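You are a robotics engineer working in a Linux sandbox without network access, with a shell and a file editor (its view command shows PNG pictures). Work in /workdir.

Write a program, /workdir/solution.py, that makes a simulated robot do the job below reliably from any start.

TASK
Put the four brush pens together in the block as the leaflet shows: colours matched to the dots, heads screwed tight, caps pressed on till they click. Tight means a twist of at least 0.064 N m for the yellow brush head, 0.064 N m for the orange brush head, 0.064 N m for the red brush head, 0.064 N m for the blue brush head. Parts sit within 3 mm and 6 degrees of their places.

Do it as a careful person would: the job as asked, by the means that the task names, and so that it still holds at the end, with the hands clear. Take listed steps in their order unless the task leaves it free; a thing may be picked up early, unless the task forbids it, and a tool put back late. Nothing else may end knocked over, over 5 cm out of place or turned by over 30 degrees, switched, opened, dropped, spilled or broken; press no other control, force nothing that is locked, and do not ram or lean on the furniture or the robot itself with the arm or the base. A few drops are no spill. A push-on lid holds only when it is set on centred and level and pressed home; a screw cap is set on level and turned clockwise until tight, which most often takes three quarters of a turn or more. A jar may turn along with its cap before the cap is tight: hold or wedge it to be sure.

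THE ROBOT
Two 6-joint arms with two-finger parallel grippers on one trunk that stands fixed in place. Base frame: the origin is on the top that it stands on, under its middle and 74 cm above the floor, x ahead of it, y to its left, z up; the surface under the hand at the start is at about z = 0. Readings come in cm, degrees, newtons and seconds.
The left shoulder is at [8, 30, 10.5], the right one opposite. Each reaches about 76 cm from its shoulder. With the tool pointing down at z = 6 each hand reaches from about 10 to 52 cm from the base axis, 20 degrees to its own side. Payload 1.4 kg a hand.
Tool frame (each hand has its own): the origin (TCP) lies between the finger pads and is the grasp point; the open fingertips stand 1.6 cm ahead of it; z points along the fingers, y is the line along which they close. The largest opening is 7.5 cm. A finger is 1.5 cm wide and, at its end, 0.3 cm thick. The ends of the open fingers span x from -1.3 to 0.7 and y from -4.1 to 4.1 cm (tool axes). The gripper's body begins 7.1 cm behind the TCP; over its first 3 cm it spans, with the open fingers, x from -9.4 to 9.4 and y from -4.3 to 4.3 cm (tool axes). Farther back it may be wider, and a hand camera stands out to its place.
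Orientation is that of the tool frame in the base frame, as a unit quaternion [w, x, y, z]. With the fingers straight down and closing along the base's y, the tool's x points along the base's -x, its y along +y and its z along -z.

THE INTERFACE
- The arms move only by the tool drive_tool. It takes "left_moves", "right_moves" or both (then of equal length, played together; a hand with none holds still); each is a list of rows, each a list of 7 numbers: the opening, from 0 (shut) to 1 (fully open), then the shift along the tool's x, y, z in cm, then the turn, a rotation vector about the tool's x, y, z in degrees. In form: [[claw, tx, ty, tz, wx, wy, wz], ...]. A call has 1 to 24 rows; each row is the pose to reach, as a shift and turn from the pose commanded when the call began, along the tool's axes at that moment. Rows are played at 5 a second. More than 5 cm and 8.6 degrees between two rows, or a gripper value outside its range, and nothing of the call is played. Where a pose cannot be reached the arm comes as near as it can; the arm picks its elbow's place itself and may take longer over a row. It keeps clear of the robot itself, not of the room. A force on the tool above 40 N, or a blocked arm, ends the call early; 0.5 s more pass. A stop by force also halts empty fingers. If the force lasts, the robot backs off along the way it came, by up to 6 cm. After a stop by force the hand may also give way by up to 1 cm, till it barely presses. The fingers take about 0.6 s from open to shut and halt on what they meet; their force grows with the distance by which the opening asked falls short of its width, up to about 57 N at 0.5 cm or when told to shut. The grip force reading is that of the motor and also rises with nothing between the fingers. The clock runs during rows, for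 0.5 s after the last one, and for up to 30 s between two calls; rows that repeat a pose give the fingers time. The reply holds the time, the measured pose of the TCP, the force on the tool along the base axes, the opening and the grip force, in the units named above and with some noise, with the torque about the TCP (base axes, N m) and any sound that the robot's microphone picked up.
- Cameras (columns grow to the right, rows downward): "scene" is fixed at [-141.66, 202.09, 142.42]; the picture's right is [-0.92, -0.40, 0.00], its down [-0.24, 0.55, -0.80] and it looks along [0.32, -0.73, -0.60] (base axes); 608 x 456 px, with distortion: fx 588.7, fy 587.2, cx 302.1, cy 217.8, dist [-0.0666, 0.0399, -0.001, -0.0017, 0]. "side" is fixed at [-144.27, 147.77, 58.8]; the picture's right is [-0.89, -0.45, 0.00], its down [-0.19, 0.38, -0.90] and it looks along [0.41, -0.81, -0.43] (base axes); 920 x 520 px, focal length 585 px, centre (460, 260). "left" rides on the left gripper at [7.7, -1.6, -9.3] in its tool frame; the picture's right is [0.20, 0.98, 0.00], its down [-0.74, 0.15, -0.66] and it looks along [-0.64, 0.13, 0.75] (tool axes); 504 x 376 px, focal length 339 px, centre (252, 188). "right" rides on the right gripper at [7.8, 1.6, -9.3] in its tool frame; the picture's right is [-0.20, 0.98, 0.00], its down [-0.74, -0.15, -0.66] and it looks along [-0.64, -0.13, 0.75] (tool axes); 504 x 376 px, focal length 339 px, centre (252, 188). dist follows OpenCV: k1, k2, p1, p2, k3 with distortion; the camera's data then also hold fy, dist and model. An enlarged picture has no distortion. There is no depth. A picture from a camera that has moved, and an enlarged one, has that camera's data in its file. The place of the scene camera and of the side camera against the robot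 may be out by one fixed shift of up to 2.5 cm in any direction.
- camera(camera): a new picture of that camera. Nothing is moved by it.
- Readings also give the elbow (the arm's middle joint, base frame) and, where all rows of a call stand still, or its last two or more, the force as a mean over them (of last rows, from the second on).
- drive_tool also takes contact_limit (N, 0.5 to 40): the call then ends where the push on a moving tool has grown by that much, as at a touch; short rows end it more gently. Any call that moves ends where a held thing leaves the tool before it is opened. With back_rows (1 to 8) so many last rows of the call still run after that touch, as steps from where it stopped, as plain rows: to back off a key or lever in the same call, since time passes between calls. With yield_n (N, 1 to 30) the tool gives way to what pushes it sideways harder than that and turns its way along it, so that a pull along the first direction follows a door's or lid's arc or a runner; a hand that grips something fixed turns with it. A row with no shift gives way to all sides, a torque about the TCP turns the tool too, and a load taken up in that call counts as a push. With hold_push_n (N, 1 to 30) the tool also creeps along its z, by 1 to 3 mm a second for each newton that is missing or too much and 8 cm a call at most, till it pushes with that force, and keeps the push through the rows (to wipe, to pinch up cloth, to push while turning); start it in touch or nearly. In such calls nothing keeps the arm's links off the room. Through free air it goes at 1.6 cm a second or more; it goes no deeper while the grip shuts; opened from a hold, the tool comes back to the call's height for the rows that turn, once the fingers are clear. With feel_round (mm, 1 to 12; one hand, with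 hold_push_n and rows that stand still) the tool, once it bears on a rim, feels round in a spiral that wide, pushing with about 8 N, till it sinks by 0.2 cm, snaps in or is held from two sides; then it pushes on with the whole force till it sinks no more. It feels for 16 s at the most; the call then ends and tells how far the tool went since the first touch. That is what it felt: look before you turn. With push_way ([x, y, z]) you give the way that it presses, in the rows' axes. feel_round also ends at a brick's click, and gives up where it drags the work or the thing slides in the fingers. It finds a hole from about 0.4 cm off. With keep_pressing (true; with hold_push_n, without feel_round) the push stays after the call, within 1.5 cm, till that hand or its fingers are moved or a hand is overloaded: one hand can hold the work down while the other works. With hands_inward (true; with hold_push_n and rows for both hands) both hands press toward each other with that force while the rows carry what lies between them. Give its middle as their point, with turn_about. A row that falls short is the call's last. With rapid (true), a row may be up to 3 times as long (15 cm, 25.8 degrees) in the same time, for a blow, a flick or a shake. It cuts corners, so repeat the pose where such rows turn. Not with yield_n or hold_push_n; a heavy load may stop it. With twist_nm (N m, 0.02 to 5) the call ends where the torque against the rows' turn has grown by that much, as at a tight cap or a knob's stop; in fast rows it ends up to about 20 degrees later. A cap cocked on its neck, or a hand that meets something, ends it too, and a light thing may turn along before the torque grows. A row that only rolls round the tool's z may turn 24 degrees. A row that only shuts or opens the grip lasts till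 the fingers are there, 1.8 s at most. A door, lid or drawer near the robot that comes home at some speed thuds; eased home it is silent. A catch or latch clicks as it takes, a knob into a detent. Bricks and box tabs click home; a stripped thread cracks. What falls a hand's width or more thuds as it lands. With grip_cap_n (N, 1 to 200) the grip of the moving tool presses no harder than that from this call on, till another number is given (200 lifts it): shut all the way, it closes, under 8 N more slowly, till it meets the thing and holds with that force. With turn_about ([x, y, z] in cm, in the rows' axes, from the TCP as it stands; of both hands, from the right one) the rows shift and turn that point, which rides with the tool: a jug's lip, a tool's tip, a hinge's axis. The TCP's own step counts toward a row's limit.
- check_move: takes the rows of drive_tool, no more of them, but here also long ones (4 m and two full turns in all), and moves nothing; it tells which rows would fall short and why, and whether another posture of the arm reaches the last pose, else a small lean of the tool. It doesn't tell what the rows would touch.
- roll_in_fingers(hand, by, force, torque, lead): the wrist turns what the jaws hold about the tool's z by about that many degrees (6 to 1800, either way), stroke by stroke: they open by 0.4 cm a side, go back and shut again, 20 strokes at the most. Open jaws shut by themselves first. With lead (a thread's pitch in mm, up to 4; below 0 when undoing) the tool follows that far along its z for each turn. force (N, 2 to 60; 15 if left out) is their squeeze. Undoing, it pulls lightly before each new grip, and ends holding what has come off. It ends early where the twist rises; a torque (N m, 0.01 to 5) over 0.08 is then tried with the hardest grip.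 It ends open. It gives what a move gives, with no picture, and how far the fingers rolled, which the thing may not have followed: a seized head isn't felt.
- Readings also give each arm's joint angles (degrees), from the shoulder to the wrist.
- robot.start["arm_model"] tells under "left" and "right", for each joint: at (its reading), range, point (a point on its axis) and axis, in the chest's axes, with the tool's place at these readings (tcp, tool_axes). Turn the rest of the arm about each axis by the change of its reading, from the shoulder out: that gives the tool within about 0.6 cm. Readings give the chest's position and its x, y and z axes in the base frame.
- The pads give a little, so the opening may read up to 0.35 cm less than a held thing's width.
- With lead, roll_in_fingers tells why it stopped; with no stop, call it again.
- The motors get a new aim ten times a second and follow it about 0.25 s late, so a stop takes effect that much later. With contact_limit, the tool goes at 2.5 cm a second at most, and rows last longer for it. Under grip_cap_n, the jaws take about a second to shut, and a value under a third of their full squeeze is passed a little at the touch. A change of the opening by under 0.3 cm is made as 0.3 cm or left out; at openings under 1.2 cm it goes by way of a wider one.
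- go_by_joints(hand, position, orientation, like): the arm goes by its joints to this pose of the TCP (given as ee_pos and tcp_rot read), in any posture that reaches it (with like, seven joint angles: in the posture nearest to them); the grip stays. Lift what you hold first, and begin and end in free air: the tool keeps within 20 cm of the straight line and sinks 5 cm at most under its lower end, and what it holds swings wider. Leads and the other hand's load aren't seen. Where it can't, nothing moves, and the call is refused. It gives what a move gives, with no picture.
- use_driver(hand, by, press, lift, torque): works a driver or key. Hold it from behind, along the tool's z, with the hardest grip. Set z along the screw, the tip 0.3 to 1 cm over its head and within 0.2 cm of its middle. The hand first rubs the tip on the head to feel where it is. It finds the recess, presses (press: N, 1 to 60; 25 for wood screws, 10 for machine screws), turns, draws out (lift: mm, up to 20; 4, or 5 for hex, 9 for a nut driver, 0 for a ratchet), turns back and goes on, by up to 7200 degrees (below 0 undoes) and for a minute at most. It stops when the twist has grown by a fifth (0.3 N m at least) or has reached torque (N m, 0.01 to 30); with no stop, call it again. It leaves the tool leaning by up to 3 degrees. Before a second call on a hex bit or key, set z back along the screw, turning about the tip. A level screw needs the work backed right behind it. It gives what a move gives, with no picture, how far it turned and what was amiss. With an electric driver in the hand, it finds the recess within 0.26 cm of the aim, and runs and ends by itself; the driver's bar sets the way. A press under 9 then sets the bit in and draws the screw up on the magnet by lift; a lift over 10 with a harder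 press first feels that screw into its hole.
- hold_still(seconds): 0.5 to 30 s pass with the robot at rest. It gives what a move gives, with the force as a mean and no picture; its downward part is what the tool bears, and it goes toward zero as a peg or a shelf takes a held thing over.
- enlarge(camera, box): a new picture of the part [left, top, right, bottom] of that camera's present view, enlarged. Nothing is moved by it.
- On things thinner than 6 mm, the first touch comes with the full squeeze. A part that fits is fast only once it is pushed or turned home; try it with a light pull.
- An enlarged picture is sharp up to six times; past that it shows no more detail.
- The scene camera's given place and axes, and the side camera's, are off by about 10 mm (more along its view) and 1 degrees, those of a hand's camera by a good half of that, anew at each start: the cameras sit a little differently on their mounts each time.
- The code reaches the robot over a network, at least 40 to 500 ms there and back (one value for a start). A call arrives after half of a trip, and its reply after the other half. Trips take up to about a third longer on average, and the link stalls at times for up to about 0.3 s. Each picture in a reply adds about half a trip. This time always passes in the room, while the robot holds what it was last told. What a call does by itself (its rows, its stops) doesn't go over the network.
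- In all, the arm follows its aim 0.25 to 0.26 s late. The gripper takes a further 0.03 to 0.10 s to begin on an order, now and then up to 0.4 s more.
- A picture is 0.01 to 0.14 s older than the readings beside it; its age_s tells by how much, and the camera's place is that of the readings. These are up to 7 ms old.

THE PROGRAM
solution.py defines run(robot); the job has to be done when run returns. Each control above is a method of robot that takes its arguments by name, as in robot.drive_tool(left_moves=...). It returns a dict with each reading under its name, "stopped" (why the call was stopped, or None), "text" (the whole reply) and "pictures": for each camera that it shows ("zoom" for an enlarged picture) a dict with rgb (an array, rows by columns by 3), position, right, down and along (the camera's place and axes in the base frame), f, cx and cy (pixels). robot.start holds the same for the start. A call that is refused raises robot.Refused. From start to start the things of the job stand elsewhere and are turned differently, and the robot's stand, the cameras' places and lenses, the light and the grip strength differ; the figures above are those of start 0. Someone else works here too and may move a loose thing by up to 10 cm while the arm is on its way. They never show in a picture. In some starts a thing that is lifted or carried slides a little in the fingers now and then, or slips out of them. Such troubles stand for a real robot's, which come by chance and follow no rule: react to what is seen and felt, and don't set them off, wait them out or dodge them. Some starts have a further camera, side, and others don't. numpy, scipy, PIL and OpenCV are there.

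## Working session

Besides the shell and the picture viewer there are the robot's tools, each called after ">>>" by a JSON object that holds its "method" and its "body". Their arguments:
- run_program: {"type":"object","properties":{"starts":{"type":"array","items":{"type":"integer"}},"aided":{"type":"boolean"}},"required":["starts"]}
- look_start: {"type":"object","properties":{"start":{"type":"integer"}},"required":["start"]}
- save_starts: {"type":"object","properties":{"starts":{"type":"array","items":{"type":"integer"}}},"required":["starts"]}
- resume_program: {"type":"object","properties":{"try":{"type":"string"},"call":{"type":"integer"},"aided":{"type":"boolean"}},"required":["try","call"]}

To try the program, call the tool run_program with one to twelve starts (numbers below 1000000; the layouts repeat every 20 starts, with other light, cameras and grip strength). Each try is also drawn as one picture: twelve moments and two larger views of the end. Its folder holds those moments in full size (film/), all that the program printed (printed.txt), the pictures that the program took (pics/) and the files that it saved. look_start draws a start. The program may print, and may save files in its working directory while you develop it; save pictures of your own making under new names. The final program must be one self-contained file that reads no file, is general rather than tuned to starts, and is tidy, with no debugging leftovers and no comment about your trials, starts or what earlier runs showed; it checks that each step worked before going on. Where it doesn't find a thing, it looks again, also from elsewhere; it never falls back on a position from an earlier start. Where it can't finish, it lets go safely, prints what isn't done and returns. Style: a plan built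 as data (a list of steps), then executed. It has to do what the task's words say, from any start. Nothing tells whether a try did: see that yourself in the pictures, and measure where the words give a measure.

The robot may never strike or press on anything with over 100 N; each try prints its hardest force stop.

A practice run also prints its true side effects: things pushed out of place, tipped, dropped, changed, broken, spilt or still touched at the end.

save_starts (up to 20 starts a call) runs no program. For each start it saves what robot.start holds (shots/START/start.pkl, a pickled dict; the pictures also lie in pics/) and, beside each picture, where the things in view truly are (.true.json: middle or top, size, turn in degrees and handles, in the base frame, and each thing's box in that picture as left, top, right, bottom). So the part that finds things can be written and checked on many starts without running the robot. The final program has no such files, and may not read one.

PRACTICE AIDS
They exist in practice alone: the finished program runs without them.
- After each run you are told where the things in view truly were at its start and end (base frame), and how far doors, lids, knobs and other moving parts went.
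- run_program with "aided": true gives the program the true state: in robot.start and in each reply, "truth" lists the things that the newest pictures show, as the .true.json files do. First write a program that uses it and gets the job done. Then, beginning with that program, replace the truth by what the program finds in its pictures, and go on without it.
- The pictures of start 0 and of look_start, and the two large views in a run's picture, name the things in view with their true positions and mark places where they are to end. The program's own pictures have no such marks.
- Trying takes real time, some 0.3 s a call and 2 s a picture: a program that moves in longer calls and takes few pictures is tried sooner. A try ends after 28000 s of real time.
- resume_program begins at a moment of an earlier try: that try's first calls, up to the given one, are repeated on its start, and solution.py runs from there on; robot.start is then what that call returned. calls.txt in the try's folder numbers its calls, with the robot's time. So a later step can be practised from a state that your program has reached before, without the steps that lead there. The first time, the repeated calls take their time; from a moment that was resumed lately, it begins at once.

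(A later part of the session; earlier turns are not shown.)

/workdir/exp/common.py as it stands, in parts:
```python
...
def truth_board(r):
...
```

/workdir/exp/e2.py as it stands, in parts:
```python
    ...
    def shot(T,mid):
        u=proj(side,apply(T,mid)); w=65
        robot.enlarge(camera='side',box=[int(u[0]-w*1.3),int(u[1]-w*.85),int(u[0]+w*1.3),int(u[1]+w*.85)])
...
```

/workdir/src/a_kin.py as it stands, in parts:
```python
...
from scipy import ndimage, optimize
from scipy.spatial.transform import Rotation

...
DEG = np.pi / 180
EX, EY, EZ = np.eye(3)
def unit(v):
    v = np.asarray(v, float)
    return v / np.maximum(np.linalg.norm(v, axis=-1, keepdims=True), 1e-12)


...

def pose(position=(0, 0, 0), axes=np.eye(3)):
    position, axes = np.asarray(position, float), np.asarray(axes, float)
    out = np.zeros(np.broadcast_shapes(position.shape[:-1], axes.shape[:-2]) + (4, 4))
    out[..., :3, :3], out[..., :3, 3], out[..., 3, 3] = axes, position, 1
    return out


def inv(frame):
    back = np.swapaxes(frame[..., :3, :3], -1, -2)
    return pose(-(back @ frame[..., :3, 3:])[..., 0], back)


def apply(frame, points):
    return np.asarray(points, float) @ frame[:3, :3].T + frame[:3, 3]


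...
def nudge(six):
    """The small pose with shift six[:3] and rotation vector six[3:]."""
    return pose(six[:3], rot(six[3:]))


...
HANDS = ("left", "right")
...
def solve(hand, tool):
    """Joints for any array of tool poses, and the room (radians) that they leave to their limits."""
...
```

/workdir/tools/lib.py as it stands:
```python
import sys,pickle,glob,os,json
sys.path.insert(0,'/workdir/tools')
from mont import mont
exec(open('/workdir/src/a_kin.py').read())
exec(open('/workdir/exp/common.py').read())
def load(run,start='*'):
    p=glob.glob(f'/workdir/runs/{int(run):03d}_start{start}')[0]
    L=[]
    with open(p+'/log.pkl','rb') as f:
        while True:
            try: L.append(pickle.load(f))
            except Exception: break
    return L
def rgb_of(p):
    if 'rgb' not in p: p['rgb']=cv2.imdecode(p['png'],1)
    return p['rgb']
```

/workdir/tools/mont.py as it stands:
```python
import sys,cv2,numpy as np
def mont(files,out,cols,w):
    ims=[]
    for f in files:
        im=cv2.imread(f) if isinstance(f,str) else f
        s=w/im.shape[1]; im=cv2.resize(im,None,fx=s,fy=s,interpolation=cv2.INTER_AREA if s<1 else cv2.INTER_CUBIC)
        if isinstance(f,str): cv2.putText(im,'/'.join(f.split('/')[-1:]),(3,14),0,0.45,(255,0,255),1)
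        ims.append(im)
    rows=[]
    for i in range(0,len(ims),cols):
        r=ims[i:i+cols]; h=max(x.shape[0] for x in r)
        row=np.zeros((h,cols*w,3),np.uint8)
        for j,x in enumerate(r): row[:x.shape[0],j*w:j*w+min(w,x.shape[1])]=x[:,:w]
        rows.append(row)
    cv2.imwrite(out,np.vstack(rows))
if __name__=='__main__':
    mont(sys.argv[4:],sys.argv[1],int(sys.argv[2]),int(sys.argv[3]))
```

View /workdir/view/a.png

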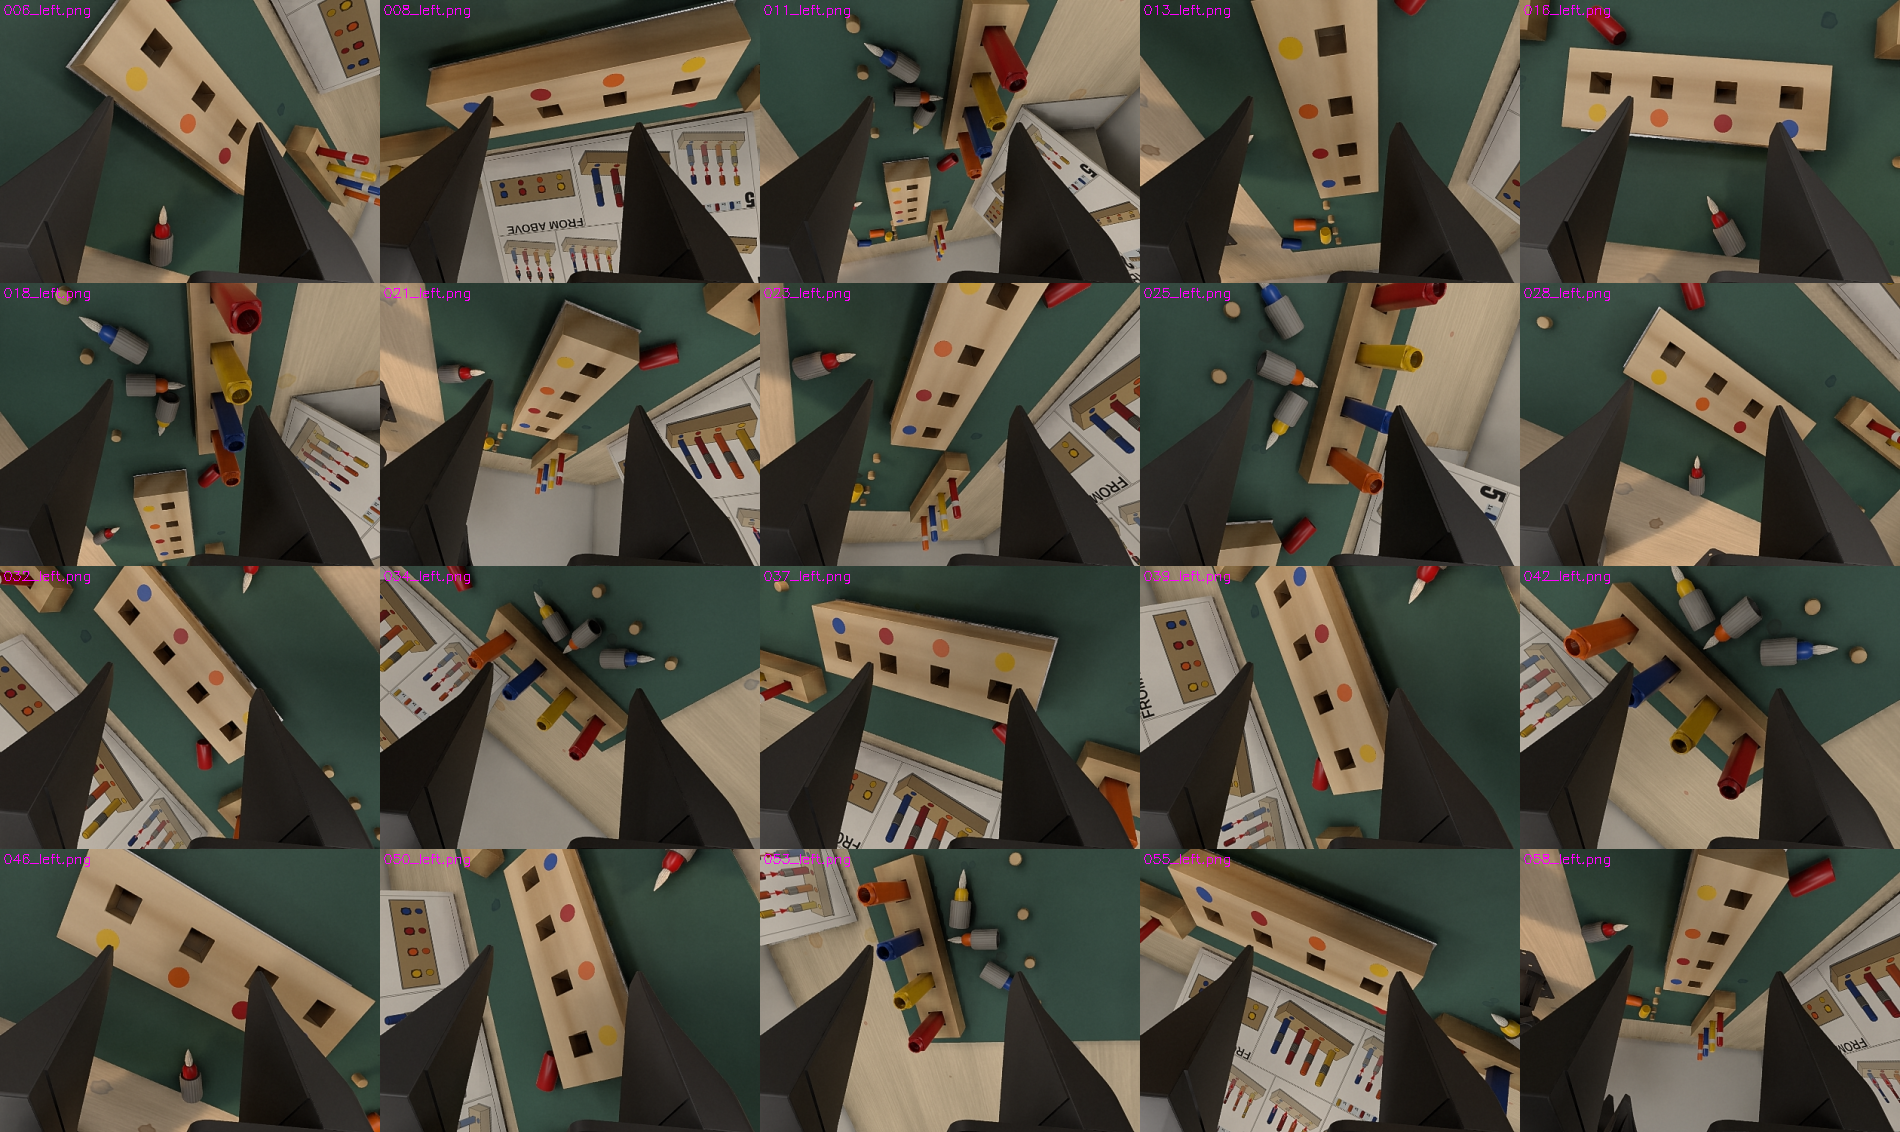

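```bash
cd /workdir && python3 -c "import matplotlib; print(matplotlib.__version__)"; cat > /tmp/t.py <<'E'
exec(open('/workdir/tools/lib.py').read())
ims=[]
def hist(rgbs):
    H=np.zeros((200,720,3)); N=np.zeros((200,720))
    for rgb in rgbs:
        rgb=cv2.GaussianBlur(rgb,(0,0),0.7)
        hsv=cv2.cvtColor(rgb.astype(np.float32)/255,cv2.COLOR_RGB2HSV).reshape(-1,3)
        ok=hsv[:,2]>0.12
        i=np.clip((hsv[ok,1]*200).astype(int),0,199); j=(((hsv[ok,0]+60)%360)*2).astype(int)%720
        np.add.at(N,(i,j),1); np.add.at(H,(i,j),rgb.reshape(-1,3)[ok])
    C=H/np.maximum(N,1)[...,None]; C=C/np.maximum(C.max(2,keepdims=True),1)*255
    o=(C*np.clip(np.log1p(N/len(rgbs)*3)/np.log(30),0,1)[...,None]).astype(np.uint8)[:,:,::-1].copy()
    o[::40]=80; o[:,::60]=80
    return o
A=[]
for s in list(range(20))+[20,21,25,27,41,1001]:
    d=pickle.load(open(f'/workdir/shots/{s}/start.pkl','rb'))
    for h in HANDS:
        rgb=d['pictures'][h]['rgb']; A.append(rgb)
        f=rgb[290:350,60:100] if h=='left' else rgb[290:350,420:460]
        hsv=cv2.cvtColor(rgb.astype(np.float32)/255,cv2.COLOR_RGB2HSV); m=(hsv[...,0]>90)&(hsv[...,0]<195)&(hsv[...,1]>.15)&(hsv[...,2]>.2)
        if s<12: print(s,h,'finger',np.median(f.reshape(-1,3),0),'mat',np.median(rgb[m],0))
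ims=[hist(A)]
for s in (0,1,7):
    L=load(7,s); ims.append(hist([rgb_of(r['pictures']['left']) for n,k,r in L if n=='camera' and k['camera']=='left']))
mont(ims,'/workdir/view/a.png',2,720)
E
python3 /tmp/t.py
```

```text
0 left finger [36. 32. 28.] mat [43. 60. 51.]
0 right finger [42. 37. 33.] mat [48. 66. 55.]
1 left finger [64. 62. 58.] mat [64. 91. 83.]
1 right finger [77. 77. 80.] mat [52. 75. 68.]
2 left finger [70. 66. 66.] mat [74. 98. 91.]
2 right finger [43. 40. 38.] mat [56. 77. 69.]
3 left finger [40. 39. 37.] mat [48. 70. 64.]
3 right finger [42. 40. 37.] mat [57. 79. 73.]
4 left finger [52. 49. 48.] mat [55. 75. 68.]
4 right finger [31. 28. 26.] mat [45. 61. 54.]
5 left finger [53. 47. 41.] mat [63. 86. 78.]
5 right finger [36. 37. 40.] mat [59. 88. 91.]
6 left finger [47. 42. 37.] mat [64. 84. 73.]
6 right finger [37. 34. 32.] mat [55. 76. 66.]
7 left finger [60. 56. 53.] mat [59. 82. 76.]
7 right finger [35. 32. 31.] mat [50. 69. 63.]
8 left finger [45. 43. 40.] mat [57. 80. 75.]
8 right finger [39. 37. 35.] mat [50. 71. 65.]
9 left finger [45. 42. 39.] mat [66. 91. 87.]
9 right finger [77. 77. 83.] mat [51. 75. 72.]
10 left finger [65. 62. 56.] mat [ 74. 102.  92.]
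10 right finger [49.  45.  37.5] mat [64. 89. 78.]
11 left finger [56. 50. 46.] mat [70. 90. 79.]
11 right finger [52. 47. 42.] mat [ 80. 104.  93.]Traceback (most recent call last):
  File "<string>", line 1, in <module>
    import matplotlib; print(matplotlib.__version__)
    ^^^^^^^^^^^^^^^^^
ModuleNotFoundError: No module named 'matplotlib'
```

View /workdir/view/a.png

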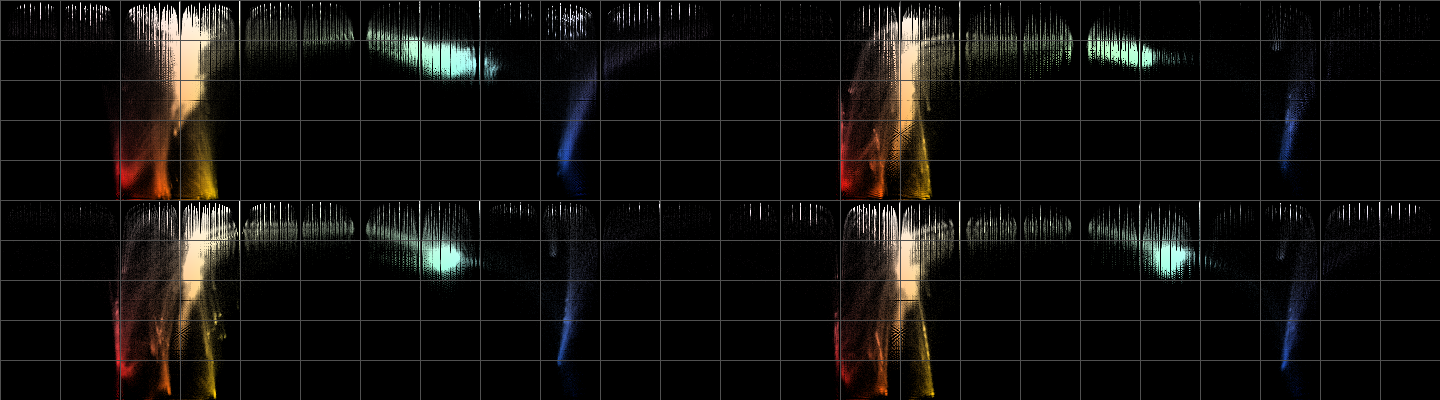

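```bash
cd /workdir && cat > src/c_vision.py <<'E'


# ------------------------------------------------------------------ pictures
# Things are drawn as convex pieces, whose outlines are matched to the pictures' edges.

COLOURS = ("yellow", "orange", "red", "blue")
MATERIALS = COLOURS + ("mat", "wood", "grey", "white", "black", "hole")
MAT_TINT = np.array([62.0, 88.0, 81.0])


def ramp(value, zero, one):
    return np.clip((value - zero) / (one - zero), 0, 1)


def band(value, a, b, c, d):
    return np.minimum(ramp(value, a, b), ramp(value, d, c))


def hue_saturation_value(rgb):
    hsv = cv2.cvtColor(np.ascontiguousarray(rgb, np.float32), cv2.COLOR_RGB2HSV)
    return (hsv[..., 0] + 60) % 360 - 60, hsv[..., 1], hsv[..., 2]


def mat_colour(rgb):
    """The median colour of the green mat in a raw picture, or None."""
    rgb = cv2.GaussianBlur(rgb, (0, 0), 1.5)[::3, ::3] / 255
    h, s, v = hue_saturation_value(rgb)
    green = (h > 110) & (h < 200) & (s > 0.16) & (v > 0.16)
    return np.median(rgb[green], 0) if green.sum() > 400 else None


def material_maps(rgb):
    """For each pixel, how well its colour suits each material (0 to 1)."""
    h, s, v = hue_saturation_value(cv2.GaussianBlur(rgb, (0, 0), 0.7))
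    lit = ramp(v, 0.05, 0.12)
    plain = ramp(s - 0.008 / (v + 0.01), 0.25, 0.17)
    mat = band(h, 95, 130, 190, 205) * band(s, 0.1, 0.18, 0.6, 0.7) * ramp(v, 0.02, 0.06)
    plain = plain * (1 - mat)
    return np.stack([
        band(h, 36, 40, 60, 68) * ramp(s + 0.015 * np.clip(h - 42, 0, 10), 0.52, 0.64) * lit,
        band(h, 8, 13, 27, 33) * ramp(s + 0.015 * np.clip(27 - h, -4, 8), 0.6, 0.72) * lit,
        band(h, -25, -15, 6, 11) * ramp(s, 0.38, 0.52) * lit,
        band(h, 203, 212, 240, 250) * ramp(s, 0.3, 0.45) * lit,
        mat,
        band(h, 14, 22, 46, 60) * band(s, 0.06, 0.14, 0.6, 0.72) * ramp(v * s, 0.035, 0.07),
        plain * ramp(v, 0.1, 0.22),
        plain * ramp(v, 0.35, 0.55),
        plain * ramp(v, 0.5, 0.36),
        ramp(v / (ndimage.maximum_filter(v, 25) + 0.01), 0.9, 0.55)], -1).astype(np.float32)


class Shot:
    """A hand camera's picture. Its pose is first the expected one and then the measured one."""

    def __init__(self, picture, gain, camera):
        self.rgb = (picture["rgb"] * (gain / 255)).astype(np.float32)
        self.maps = material_maps(self.rgb)
        self.f, self.centre = picture["f"], np.array([picture["cx"], picture["cy"]]) - 0.5
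        self.size = np.array(self.rgb.shape[1::-1])
        self.camera = camera
        self.covers = []

    def project(self, points):
        seen = apply(inv(self.camera), points)
        return seen[..., :2] / np.maximum(seen[..., 2:], 1e-3) * self.f + self.centre

    def rays(self, pixels):
        flat = (np.asarray(pixels, float) - self.centre) / self.f
        return np.concatenate([flat, np.ones_like(flat[..., :1])], -1) @ self.camera[:3, :3].T

    def on_level(self, pixels, height):
        rays, eye = self.rays(pixels), self.camera[:3, 3]
        return eye + rays * ((height - eye[2]) / np.minimum(rays[..., 2:], -1e-3))

    def shows(self, pixels, margin=3):
        return ((pixels > margin) & (pixels < self.size - 1 - margin)).all(-1)

    def flow(self, points, pivot):
        """How the points' pixels move with a shift and a turn about the pivot: (n, 2, 6)."""
        seen = apply(inv(self.camera), points)
        lens = np.zeros((len(points), 2, 3))
        lens[:, 0, 0] = lens[:, 1, 1] = 1
        lens[:, :, 2] = -seen[:, :2] / seen[:, 2:]
        shift = (lens * (self.f / seen[:, 2])[:, None, None]) @ self.camera[:3, :3].T
        return np.concatenate([shift, np.cross((points - pivot)[:, None], shift)], 2)


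def camera_pose(picture):
    u, _, v = np.linalg.svd(np.stack([picture["right"], picture["down"], picture["along"]], 1))
    return pose(picture["position"], u @ v)


class Piece:
    """A convex piece of one material. One that has a facing is flat and seen from that side only."""

    def __init__(self, corners, material, facing=None, weight=1.0):
        self.corners, self.material = np.asarray(corners, float), MATERIALS.index(material)
        self.facing, self.weight = facing, weight
        if facing is None:
            self.planes = np.unique(ConvexHull(self.corners).equations.round(5), axis=0)

    def entry(self, frame, eye, points):
        """Where (0 at the eye, 1 at the point) each line of sight enters the piece; inf if it misses."""
        back = inv(frame)
        start, ends = apply(back, eye), apply(back, points)
        middle = (self.corners.min(0) + self.corners.max(0)) / 2
        radius = np.linalg.norm(self.corners - middle, axis=1).max()
        near = np.linalg.norm(np.cross(unit(ends - start), middle - start), axis=1) < radius
        out = np.full(len(points), np.inf)
        if near.any():
            slope = (ends[near] - start) @ self.planes[:, :3].T + 1e-12
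            t = -(self.planes[:, :3] @ start + self.planes[:, 3]) / slope
            first, last = np.where(slope < 0, t, 0).max(1), np.where(slope > 0, t, np.inf).min(1)
            out[near] = np.where(first < last, first, np.inf)
        return out


def first_hit(eye, points, bodies):
    """The nearest entry of each line of sight into the bodies, and the material there."""
    nearest, material = np.full(len(points), np.inf), np.full(len(points), -1)
    for pieces, frame in bodies:
        for piece in pieces:
            if piece.facing is None:
                entry = piece.entry(frame, eye, points)
                material[entry < nearest] = piece.material
                nearest = np.minimum(nearest, entry)
    return nearest, material


class Outline:
    """Points along the visible outlines of a body's pieces, with their outward normals in the picture."""

    def __init__(self, shot, pieces, frame, others=(), spacing=4.0, margin=3.0):
        eye, rows = shot.camera[:3, 3], [np.zeros((0, 8))]
        for index, piece in enumerate(pieces):
            corners = apply(frame, piece.corners)
            corners = corners[(corners - eye) @ shot.camera[:3, 2] > 1.0]
            if len(corners) < 3 or not piece.weight:
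                continue
            if piece.facing is not None and (frame[:3, :3] @ piece.facing) @ unit(eye - corners.mean(0)) < 0.1:
                continue
            pixels = shot.project(corners)
            ring = cv2.convexHull(pixels.astype(np.float32), returnPoints=False)[:, 0]
            after = np.roll(ring, -1)
            sides = pixels[after] - pixels[ring]
            ends = np.concatenate([[0], np.cumsum(np.linalg.norm(sides, axis=1))])
            marks = np.arange(spacing / 2, ends[-1], spacing)
            side = np.searchsorted(ends, marks, "right") - 1
            t = (marks - ends[side]) / (ends[side + 1] - ends[side])
            depth = (corners - eye) @ shot.camera[:3, 2]
            a, b = ring[side], after[side]
            t = t * depth[a] / (t * depth[a] + (1 - t) * depth[b])
            rows.append(np.column_stack([corners[a] + t[:, None] * (corners[b] - corners[a]),
                                         unit(sides[side, ::-1] * [1, -1]),
                                         np.tile([piece.material, piece.weight, index], (len(t), 1))]))
        rows = np.vstack(rows)
        self.whole = len(rows)
        rows = rows[shot.shows(shot.project(rows[:, :3]))]
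        points, pixels = rows[:, :3], shot.project(rows[:, :3])
        depth = ((points - eye) @ shot.camera[:3, 2])[:, None]
        beside = [eye + shot.rays(pixels + s * margin * rows[:, 3:5]) * depth for s in (1, -1)]
        slack = 1 - 0.12 / np.linalg.norm(points - eye, axis=1)
        others = list(others) + shot.covers
        outside, behind = first_hit(eye, beside[0], others + [(pieces, frame)])
        keep = (first_hit(eye, points, [(pieces, frame)])[0] > slack) & (first_hit(eye, beside[1], others)[0] > slack)
        keep &= (behind != rows[:, 5]) & ((outside > slack) | (first_hit(eye, beside[0], others)[0] > slack))
        rows = rows[keep]
        self.points, self.pixels, self.normals = rows[:, :3], pixels[keep], rows[:, 3:5]
        self.material, self.weight, self.piece = rows[:, 5].astype(int), rows[:, 6], rows[:, 7].astype(int)

    def __len__(self):
        return len(self.points)


def edge_offsets(shot, outline, reach):
    """The three likeliest edges along each normal: their offsets in pixels and their strengths."""
    steps = np.arange(-reach - 4, reach + 4.01, 0.5)
    at = (outline.pixels[:, None] + steps[:, None] * outline.normals[:, None]).astype(np.float32)
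    along = (outline.normals[:, None, ::-1] * [1, -1]).astype(np.float32)
    rgb = sum(cv2.remap(shot.rgb, at + s * along, None, cv2.INTER_LINEAR, borderMode=cv2.BORDER_REPLICATE)
              for s in (-1, 0, 1)) / 3
    slope = np.linalg.norm(ndimage.gaussian_filter1d(rgb, 1.3, axis=1, order=1), axis=2) * 2
    cell = np.clip(np.rint(at).astype(int), 0, shot.size - 1)
    suits = ndimage.uniform_filter1d(shot.maps[cell[..., 1], cell[..., 0], outline.material[:, None]], 5, axis=1)
    light = ndimage.uniform_filter1d(rgb.mean(2), 5, axis=1) + 0.03
    inner, outer = np.roll(suits, 5, 1), np.roll(suits, -5, 1)
    darker = ramp(np.roll(light, 5, 1) / np.roll(light, -5, 1), 0.95, 0.7)
    dark = outline.material[:, None] >= MATERIALS.index("black")
    inner = np.where(outline.material[:, None] == MATERIALS.index("hole"), 1, inner)
    contrast = slope / (light + 0.1)
    strength = contrast / (contrast + 0.06) * inner * np.where(dark, darker, 1 - 0.75 * outer)
    before, after = np.roll(slope, 1, 1), np.roll(slope, -1, 1)
    strength *= (slope >= before) & (slope > after) & (np.abs(steps) <= reach) & shot.shows(at, 1)
    exact = steps + 0.25 * (before - after) / np.minimum(before + after - 2 * slope, -1e-6)
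    best = np.argsort(-strength, 1)[:, :3]
    return np.clip(np.take_along_axis(exact, best, 1), -99, 99), np.take_along_axis(strength, best, 1)


class Fit:
    """The pose of a body that best suits some pictures, near a guess.

    spread (6 x k) holds the ways in which the guess may be wrong, as shifts and turns about the pivot.
    """

    def __init__(self, shots, pieces, guess, spread, pivot=None, others=(), spacing=4.0):
        self.shots, self.pieces, self.guess, self.others, self.spacing = shots, pieces, guess, others, spacing
        self.spread = np.diag(spread) if np.ndim(spread) == 1 else spread
        self.pivot = guess[:3, 3] if pivot is None else pivot
        self.error = np.zeros(self.spread.shape[1])
        self.information, self.match, self.count, self.seen = np.zeros((6, 6)), 0.0, 0, 0.0
        self.search()
        for reach, scales in ((7, (4.0, 3.0, 2.0, 1.5, 1.0)), (3, (1.0, 0.8, 0.7, 0.7))):
            self.refine(reach, scales)

    @property
    def frame(self):
        return pose(self.pivot) @ nudge(self.spread @ self.error) @ pose(-self.pivot) @ self.guess

    def outlines(self, spacing):
        pivot = self.pivot + (self.spread @ self.error)[:3]
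        found = [(shot, Outline(shot, self.pieces, self.frame, self.others, spacing)) for shot in self.shots]
        return [(shot, line, shot.flow(line.points, pivot)) for shot, line in found if len(line)]

    def search(self):
        """Tries many poses for the one whose outline has its own materials just inside it."""
        rng, size = np.random.default_rng(0), len(self.error)
        for width in (1.0, 0.3):
            views = self.outlines(1.5 * self.spacing)
            if not views:
                return
            swing = max(np.median(np.linalg.norm(flow @ self.spread, axis=(1, 2))) for _, _, flow in views)
            if swing * width < 3:
                return
            tries = rng.normal(size=(1500, size)) * width * rng.uniform(0.3, 1.5, (1500, 1))
            for round_ in range(7):
                gap = max(2.0, min(6.0, swing * width / 3) * 0.8 ** round_)
                score = np.hstack([self.contrast(*view, tries, gap) for view in views]).mean(1)
                score -= 0.004 * ((self.error + tries) ** 2).sum(1)
                elite = tries[np.argsort(-score)[:30]]
                noise = rng.normal(size=(500, 30)) @ (elite - elite.mean(0)) / np.sqrt(30)
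                noise = noise * rng.uniform(0.1, 1, (500, 1)) + rng.normal(size=(500, size)) / swing
                tries = np.vstack([elite, elite[rng.integers(0, 15, 500)] + noise])
            self.error = self.error + elite[0]

    def contrast(self, shot, line, flow, tries, gap):
        some = slice(None, None, 1 + len(line) // 250)
        moved = line.pixels[some] + (tries @ (flow[some] @ self.spread).reshape(-1, tries.shape[1]).T).reshape(
            len(tries), -1, 2)
        sides = []
        for s in (-gap, gap):
            cell = np.clip((moved + s * line.normals[some] + 0.5).astype(int), 0, shot.size - 1)
            sides.append(shot.maps[cell[..., 1], cell[..., 0], line.material[some]])
        return sides[0] * (1 - 0.85 * sides[1])

    def refine(self, reach, scales):
        views = self.outlines(self.spacing)
        if not views:
            self.information, self.match, self.count, self.seen = np.zeros((6, 6)), 0.0, 0, 0.0
            return
        offsets, strength = (np.vstack(part) for part in zip(*[edge_offsets(s, line, reach) for s, line, _ in views]))
        across = np.vstack([np.einsum("ni,nij->nj", line.normals, flow) for _, line, flow in views])
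        trust = np.concatenate([line.weight for _, line, _ in views])
        slope, start = across @ self.spread, self.error
        for scale in scales:
            miss = offsets - (slope @ (self.error - start))[:, None]
            vote = strength * np.exp(-0.5 * (miss / scale) ** 2)
            total = vote.sum(1) + 1e-9
            weight = trust * total / (total + 0.25) * total.clip(0, 0.5) * 2 / max(scale, 1.0) ** 2
            pull = slope.T @ (weight * (vote * miss).sum(1) / total) - self.error
            self.error = self.error + np.linalg.solve(slope.T @ (weight[:, None] * slope) + np.eye(len(start)), pull)
        self.information = across.T @ (weight[:, None] * across)
        self.count = int((total > 0.15).sum())
        self.match = self.count / len(total)
        self.seen = max(len(line) / line.whole for _, line, _ in views)
        self.views, self.votes, self.miss = views, total, (vote * miss).sum(1) / total
E
sed -i 's/^from scipy.spatial.transform import Rotation/from scipy.spatial import ConvexHull\nfrom scipy.spatial.transform import Rotation/' src/a_kin.py
cat >> tools/lib.py <<'E'
for _f in sorted(glob.glob('/workdir/src/[b-z]_*.py')): exec(compile(open(_f).read(),_f,'exec'))
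def draw(shot,fits=(),scale=1,lines=()):
    im=cv2.resize((np.clip(shot.rgb,0,1)[:,:,::-1]**.8*255).astype(np.uint8),None,fx=scale,fy=scale,interpolation=cv2.INTER_CUBIC)
    def dot(p,c): cv2.circle(im,tuple(int(round(((x+.5)*scale-.5)*8)) for x in p),6,c,-1,cv2.LINE_AA,3)
    for f in fits:
        i=0
        for s,l,_ in getattr(f,'views',[]):
            if s is shot:
                for p,v in zip(l.pixels,f.votes[i:]): dot(p,(0,255,0) if v>.15 else (255,0,255))
            i+=len(l)
    for l in lines:
        for p in l.pixels: dot(p,(255,255,0))
    return im
E
cat > /tmp/t.py <<'E'
exec(open('/workdir/tools/lib.py').read())
import time
def rect(hx,hy,z,c=(0,0),step=2.):
    xs=np.linspace(-hx,hx,int(2*hx/step)+2); ys=np.linspace(-hy,hy,int(2*hy/step)+2)
    return np.array([(c[0]+x,c[1]+y,z) for x in xs for y in ys if abs(x)==hx or abs(y)==hy])
def ring(r,z,c=(0,0),n=24):
    a=np.arange(n)*2*np.pi/n; return np.stack([c[0]+r*np.cos(a),c[1]+r*np.sin(a),z+0*a],1)
G=dict(bx=3.6,by=11.6,px=3.8,py=11.8,pz=1.2,hole=.95,hx=0.4,pitch=5.6,dx=-2.2,dr=.8,rx=2.,ry=10.4,rz=4.3,rc=27.8,rcx=8.,pegx=-4.,pegr=.5,pegz=2.,pegy=20.,mx=15.,my=41.,mcx=0.,ncx=2.,ncy=10.4)
def model(G):
    g=type('G',(),G)
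    P=[Piece(np.vstack([rect(g.bx,g.by,z) for z in (g.pz,4.9)]),'wood')]
    for i,c in enumerate(COLOURS):
        y=(1.5-i)*g.pitch
        P+=[Piece(rect(g.hole,g.hole,4.9,(g.hx,y)),'hole',EZ),Piece(ring(g.dr,4.9,(g.dx,y)),c,EZ)]
    for s in (1,-1):
        P.append(Piece(np.vstack([rect(g.rx if s>0 else g.ncx,g.ry if s>0 else g.ncy,z,(g.rcx,s*g.rc)) for z in (.9,g.rz)]),'wood'))
        for i in range(4):
            P.append(Piece(np.vstack([ring(g.pegr,z,(g.pegx,s*(g.pegy+5.2*i))) for z in (.9,g.pegz)]),'wood'))
            P.append(Piece(np.vstack([rect(*[.9 if s>0 else .6]*2,z,(8,s*(20+5.2*i))) for z in (4,10.2)]),'red',weight=0))
    P.append(Piece(rect(g.mx,g.my,.9,(g.mcx,0)),'mat',EZ))
    return P
if __name__=='__main__':
    L=load(7,0); B=truth_board(L[0][2]); ims=[]
    for n,k,r in L:
        if n!='camera': continue
        h=k['camera']; p=r['pictures'][h]; rgb_of(p); m=mat_colour(p['rgb']); g=MAT_TINT/m; g/=g.mean()
        s=Shot(p,g,camera_pose(p)); t=time.time()
        f=Fit([s],model(G),B,np.r_[[.7]*3,[3*DEG]*3],apply(s.camera,[0,0,12]))
        print(h,round(f.match,2),f.count,f.spread@f.error/[1,1,1,DEG,DEG,DEG],round(time.time()-t,2))
        ims.append(draw(s,[f],1.2))
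        if len(ims)==9: break
    mont(ims,'/workdir/view/a.png',3,605)
E
cp /tmp/t.py tools/geo.py; python3 /tmp/t.py
```

```text
left 0.69 416 [-0.36 -0.8   0.07 -0.43 -0.09 -1.23] 0.14
left 0.84 490 [ 0.12 -0.7   0.35 -1.28  0.55 -2.07] 0.12
left 0.71 303 [ 0.08 -0.21  0.09  1.09 -1.73 -1.68] 0.09
left 0.76 457 [-0.18 -0.92  0.06 -1.1  -1.06 -1.81] 0.12
left 0.72 429 [-0.55 -0.54  0.07 -0.38 -0.12 -1.63] 0.11
left 0.6 284 [-0.02 -0.47 -0.04  0.12 -1.54 -1.81] 0.1
left 0.79 377 [ 0.17 -0.88  0.24 -0.89 -1.31 -1.72] 0.11
left 0.84 484 [-0.09 -0.98  0.1  -0.99 -0.2  -1.96] 0.12
left 0.63 176 [-1.22 -0.17  0.74  0.15  0.69 -1.21] 0.09
```

View /workdir/view/a.png

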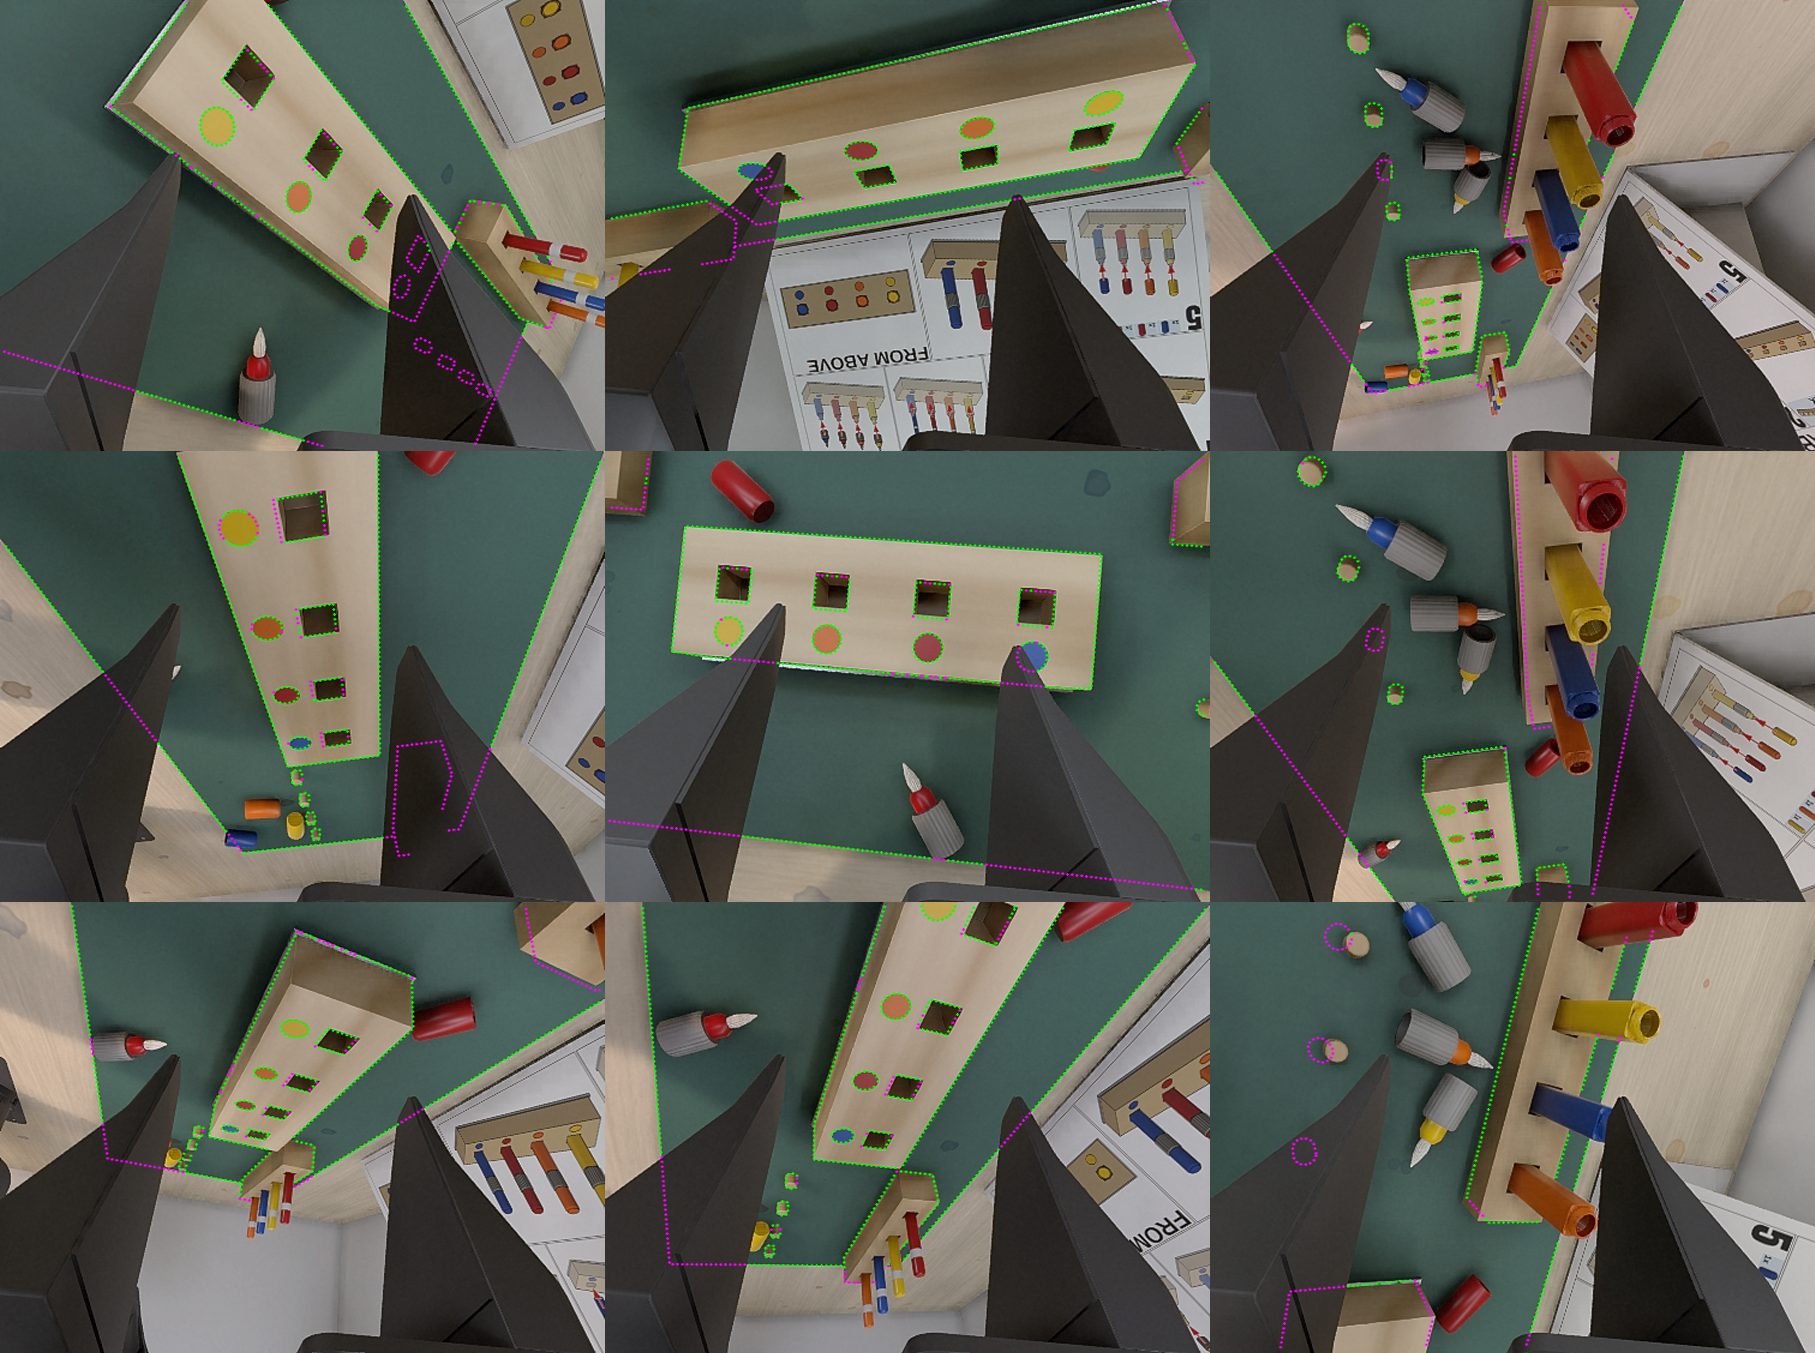

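```bash
cd /workdir && cat >> tools/lib.py <<'E'
def shape_normal(f,model,G,keys,extra=False):
    """normal equations for shape params with the fit's pose marginalised"""
    P0=model(G); A=[]
    if not hasattr(shape_normal,'c') or shape_normal.c[0]!=(dict(G),keys):
        D=[]
        for k in keys:
            P1=model({**G,k:G[k]+1e-5})
            D.append([np.linalg.lstsq(np.c_[a.corners,np.ones(len(a.corners))],(b.corners-a.corners)/1e-5,rcond=1e-8)[0] for a,b in zip(P0,P1)])
        shape_normal.c=((dict(G),keys),np.array(D))
    D=shape_normal.c[1]; Jp=[];Js=[]
    for s,l,fl in f.views:
        ac=np.einsum('ni,nij->nj',l.normals,fl); X=np.c_[apply(inv(f.frame),l.points),np.ones(len(l))]
        d=np.einsum('na,knab->nkb',X,D[:,l.piece])@f.frame[:3,:3].T
        J=np.einsum('nkb,nb->nk',d,ac[:,:3])
        if extra:
            u=(l.pixels-s.centre); rad=(u*l.normals).sum(1)
            J=np.c_[J,rad/100,rad*(u**2).sum(1)/s.f**2/100,np.ones(len(l))*(l.material==5),np.ones(len(l))*(l.material==9)]
        Js.append(J); Jp.append(ac@f.spread)
    Js=np.vstack(Js);Jp=np.vstack(Jp); w=f.votes/(f.votes+.25)
    App=Jp.T@(w[:,None]*Jp)+np.eye(Jp.shape[1]); Aps=Jp.T@(w[:,None]*Js); K=np.linalg.solve(App,Aps).T
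    return Js.T@(w[:,None]*Js)-K@Aps, Js.T@(w*f.miss)-K@(Jp.T@(w*f.miss)-f.error)
def gain_of(rgbs):
    m=np.median([x for x in map(mat_colour,rgbs) if x is not None],0); g=MAT_TINT/m; return g/g.mean()
E
cat > /tmp/t.py <<'E'
__name__='x'
exec(open('/workdir/tools/geo.py').read())
G.update(rx=2.4,hx=.5,hole=.95)
F=[]
for st in (0,1,7):
    L=load(7,st); B=truth_board(L[0][2]); M=model(G)
    for h in HANDS:
        S=[]
        for n,k,r in L:
            if 'left_ee_pos' in r: last=r
            if n=='camera' and k['camera']==h: S.append((r['pictures'][h],last))
        g=gain_of([rgb_of(p) for p,_ in S])
        for p,r in S:
            s=Shot(p,g,camera_pose(p)); s.maps=s.maps.astype(np.float16).astype(np.float32); s.meta=(st,h,r)
            F.append(Fit([s],M,B,np.r_[[.9]*3,[3.5*DEG]*3],apply(s.camera,[0,0,12])))
keys=[k for k in G if k not in('px','py','pitch')]
for it in range(6):
    A=np.eye(len(keys)+4)*1;b=0; M=model(G)
    for f in F:
        f.pieces=M
        if it in(2,4) and f.match<.7: f.error*=0; f.search(); f.refine(7,(4,3,2,1.5,1))
        f.refine(6,(3,2,2) if it<2 else (1.5,1,1))
        if f.match>.5: a,c=shape_normal(f,lambda g:M if g==G else model(g),G,keys,True); A=A+a;b=b+c
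    d=np.linalg.solve(A,b)
    for k,x in zip(keys,d): G[k]+=x
    print({k:round(float(G[k]),3) for k in keys},d[-4:],np.mean([f.match for f in F]))
print(np.array([f.match for f in F]))
pickle.dump([(f.shots[0].meta,f.shots[0].camera,f.guess@inv(f.frame)@f.shots[0].camera,f.match,f.information,f.pivot) for f in F],open('/tmp/poses.pkl','wb'))
E
python3 /tmp/t.py
```

```text
{'bx': 3.593, 'by': 11.576, 'pz': 1.367, 'hole': 0.948, 'hx': 0.58, 'dx': -2.103, 'dr': 0.788, 'rx': 2.371, 'ry': 10.497, 'rz': 4.171, 'rc': 27.738, 'rcx': 8.011, 'pegx': -3.978, 'pegr': 0.501, 'pegz': 1.958, 'pegy': 20.009, 'mx': 14.951, 'my': 40.965, 'mcx': 0.035, 'ncx': 2.006, 'ncy': 10.56} [-0.32 -0.09  0.1  -0.26] 0.82665467060529
{'bx': 3.599, 'by': 11.578, 'pz': 1.409, 'hole': 0.95, 'hx': 0.595, 'dx': -2.094, 'dr': 0.788, 'rx': 2.366, 'ry': 10.589, 'rz': 4.056, 'rc': 27.756, 'rcx': 8.015, 'pegx': -3.979, 'pegr': 0.507, 'pegz': 1.947, 'pegy': 20.03, 'mx': 14.946, 'my': 40.975, 'mcx': 0.036, 'ncx': 2.031, 'ncy': 10.692} [-0.33 -0.15  0.04 -0.28] 0.8373487850039784
{'bx': 3.596, 'by': 11.579, 'pz': 1.428, 'hole': 0.956, 'hx': 0.596, 'dx': -2.094, 'dr': 0.79, 'rx': 2.383, 'ry': 10.629, 'rz': 4.022, 'rc': 27.774, 'rcx': 8.012, 'pegx': -3.994, 'pegr': 0.513, 'pegz': 1.952, 'pegy': 20.033, 'mx': 14.947, 'my': 40.987, 'mcx': 0.013, 'ncx': 2.035, 'ncy': 10.73} [-0.47 -0.15  0.08 -0.28] 0.8137829337553891
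{'bx': 3.597, 'by': 11.581, 'pz': 1.44, 'hole': 0.956, 'hx': 0.596, 'dx': -2.094, 'dr': 0.79, 'rx': 2.398, 'ry': 10.657, 'rz': 3.987, 'rc': 27.781, 'rcx': 8.01, 'pegx': -4.0, 'pegr': 0.517, 'pegz': 1.953, 'pegy': 20.029, 'mx': 14.945, 'my': 40.985, 'mcx': 0.002, 'ncx': 2.04, 'ncy': 10.746} [-0.48 -0.12  0.05 -0.29] 0.8131446283791119
{'bx': 3.598, 'by': 11.582, 'pz': 1.445, 'hole': 0.957, 'hx': 0.597, 'dx': -2.093, 'dr': 0.79, 'rx': 2.411, 'ry': 10.679, 'rz': 3.947, 'rc': 27.787, 'rcx': 8.01, 'pegx': -4.002, 'pegr': 0.52, 'pegz': 1.954, 'pegy': 20.028, 'mx': 14.944, 'my': 40.983, 'mcx': -0.005, 'ncx': 2.045, 'ncy': 10.754} [-0.48 -0.11  0.02 -0.29] 0.8130637046075772
{'bx': 3.599, 'by': 11.584, 'pz': 1.445, 'hole': 0.957, 'hx': 0.597, 'dx': -2.093, 'dr': 0.79, 'rx': 2.422, 'ry': 10.697, 'rz': 3.899, 'rc': 27.791, 'rcx': 8.012, 'pegx': -4.004, 'pegr': 0.522, 'pegz': 1.955, 'pegy': 20.027, 'mx': 14.942, 'my': 40.982, 'mcx': -0.009, 'ncx': 2.051, 'ncy': 10.759} [-0.45 -0.12  0.01 -0.29] 0.812776395327797
[0.74 0.88 0.84 0.84 0.83 0.77 0.86 0.9  0.71 0.76 0.85 0.78 0.84 0.91 0.78 0.8  0.91 0.86 0.86 0.92 0.71 0.82 0.9  0.83 0.83 0.84 0.77 0.8  0.84 0.75 0.85 0.84 0.91 0.87 0.85 0.87 0.8  0.91 0.91
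 0.69 0.87 0.88 0.81 0.91 0.66 0.86 0.75 0.8  0.83 0.87 0.84 0.84 0.73 0.8  0.76 0.77 0.82 0.91 0.81 0.77 0.9  0.8  0.84 0.87 0.79 0.86 0.83 0.78 0.81 0.88 0.78 0.88 0.75 0.77 0.84 0.84 0.75 0.76
 0.87 0.84 0.87 0.7  0.88 0.81 0.89 0.83 0.75 0.88 0.81 0.84 0.78 0.8  0.78 0.73 0.87 0.86 0.66 0.82 0.79 0.78 0.7  0.87 0.56 0.78 0.78 0.67 0.83 0.85 0.57 0.77 0.82 0.85 0.75 0.77 0.92 0.8  0.86
 0.84 0.69 0.72 0.85 0.78 0.89 0.97 0.6  0.82 0.89 0.7  0.78 0.82 0.85 0.85]
```

```bash
cd /workdir && sed -i 's/^G.update.*/G.update(rx=2.48,hx=.6,hole=.96,pz=1.44,dx=-2.1,ry=10.79,rz=3.6,ncx=2.08,ncy=10.79,pegr=.52,pegz=1.95,mx=14.95)/' /tmp/t.py && cat >> /tmp/t.py <<'E'
for st in (0,1,7):
  for h in HANDS:
    A=np.eye(5)*1e-3;b=0
    for f in F:
        if f.shots[0].meta[:2]==(st,h): a,c=shape_normal(f,model,G,['dr'],True); A=A+a;b=b+c
    print(st,h,np.linalg.solve(A,b))
ims=[draw(F[i].shots[0],[F[i]],1.8) for i in (1,8,49,70)]
mont(ims,'/workdir/view/a.png',2,907)
E
python3 /tmp/t.py | tail -12; cp /tmp/t.py tools/geofit.py
```

```text
{'bx': 3.6, 'by': 11.587, 'pz': 1.436, 'hole': 0.956, 'hx': 0.597, 'dx': -2.092, 'dr': 0.79, 'rx': 2.474, 'ry': 10.73, 'rz': 3.604, 'rc': 27.803, 'rcx': 8.037, 'pegx': -4.011, 'pegr': 0.524, 'pegz': 1.956, 'pegy': 20.033, 'mx': 14.94, 'my': 40.979, 'mcx': -0.019, 'ncx': 2.076, 'ncy': 10.753} [-0.39 -0.17 -0.01 -0.29] 0.8119378839778307
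{'bx': 3.6, 'by': 11.587, 'pz': 1.439, 'hole': 0.956, 'hx': 0.597, 'dx': -2.092, 'dr': 0.79, 'rx': 2.479, 'ry': 10.732, 'rz': 3.583, 'rc': 27.802, 'rcx': 8.037, 'pegx': -4.012, 'pegr': 0.524, 'pegz': 1.956, 'pegy': 20.034, 'mx': 14.94, 'my': 40.98, 'mcx': -0.02, 'ncx': 2.074, 'ncy': 10.75} [-0.41 -0.16 -0.01 -0.29] 0.8110615209360105
[0.73 0.89 0.86 0.84 0.83 0.78 0.9  0.9  0.84 0.76 0.84 0.88 0.83 0.91 0.84 0.8  0.9  0.87 0.87 0.92 0.71 0.84 0.89 0.83 0.82 0.83 0.78 0.79 0.85 0.77 0.81 0.82 0.91 0.71 0.84 0.87 0.8  0.91 0.91
 0.66 0.85 0.88 0.79 0.91 0.65 0.86 0.81 0.82 0.84 0.87 0.84 0.84 0.84 0.8  0.75 0.77 0.8  0.91 0.84 0.78 0.89 0.78 0.83 0.87 0.79 0.86 0.82 0.8  0.81 0.87 0.79 0.8  0.75 0.77 0.75 0.85 0.75 0.74
 0.87 0.84 0.87 0.7  0.87 0.79 0.9  0.84 0.74 0.88 0.81 0.85 0.78 0.8  0.78 0.72 0.87 0.85 0.69 0.82 0.79 0.78 0.7  0.87 0.67 0.77 0.78 0.7  0.85 0.85 0.67 0.77 0.83 0.85 0.67 0.78 0.93 0.7  0.86
 0.84 0.57 0.73 0.85 0.66 0.9  0.95 0.6  0.83 0.89 0.59 0.78 0.82 0.78 0.84]
0 left [ 0.01 -0.14 -0.14 -0.09 -0.1 ]
0 right [-0.01 -0.52 -0.3   0.05 -0.37]
1 left [-0.   -0.3  -0.16  0.   -0.39]
1 right [ 0.   -0.44 -0.15 -0.01 -0.26]
7 left [ 0.   -0.45 -0.09 -0.07 -0.26]
7 right [-0.   -0.59 -0.08 -0.02 -0.36]
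```

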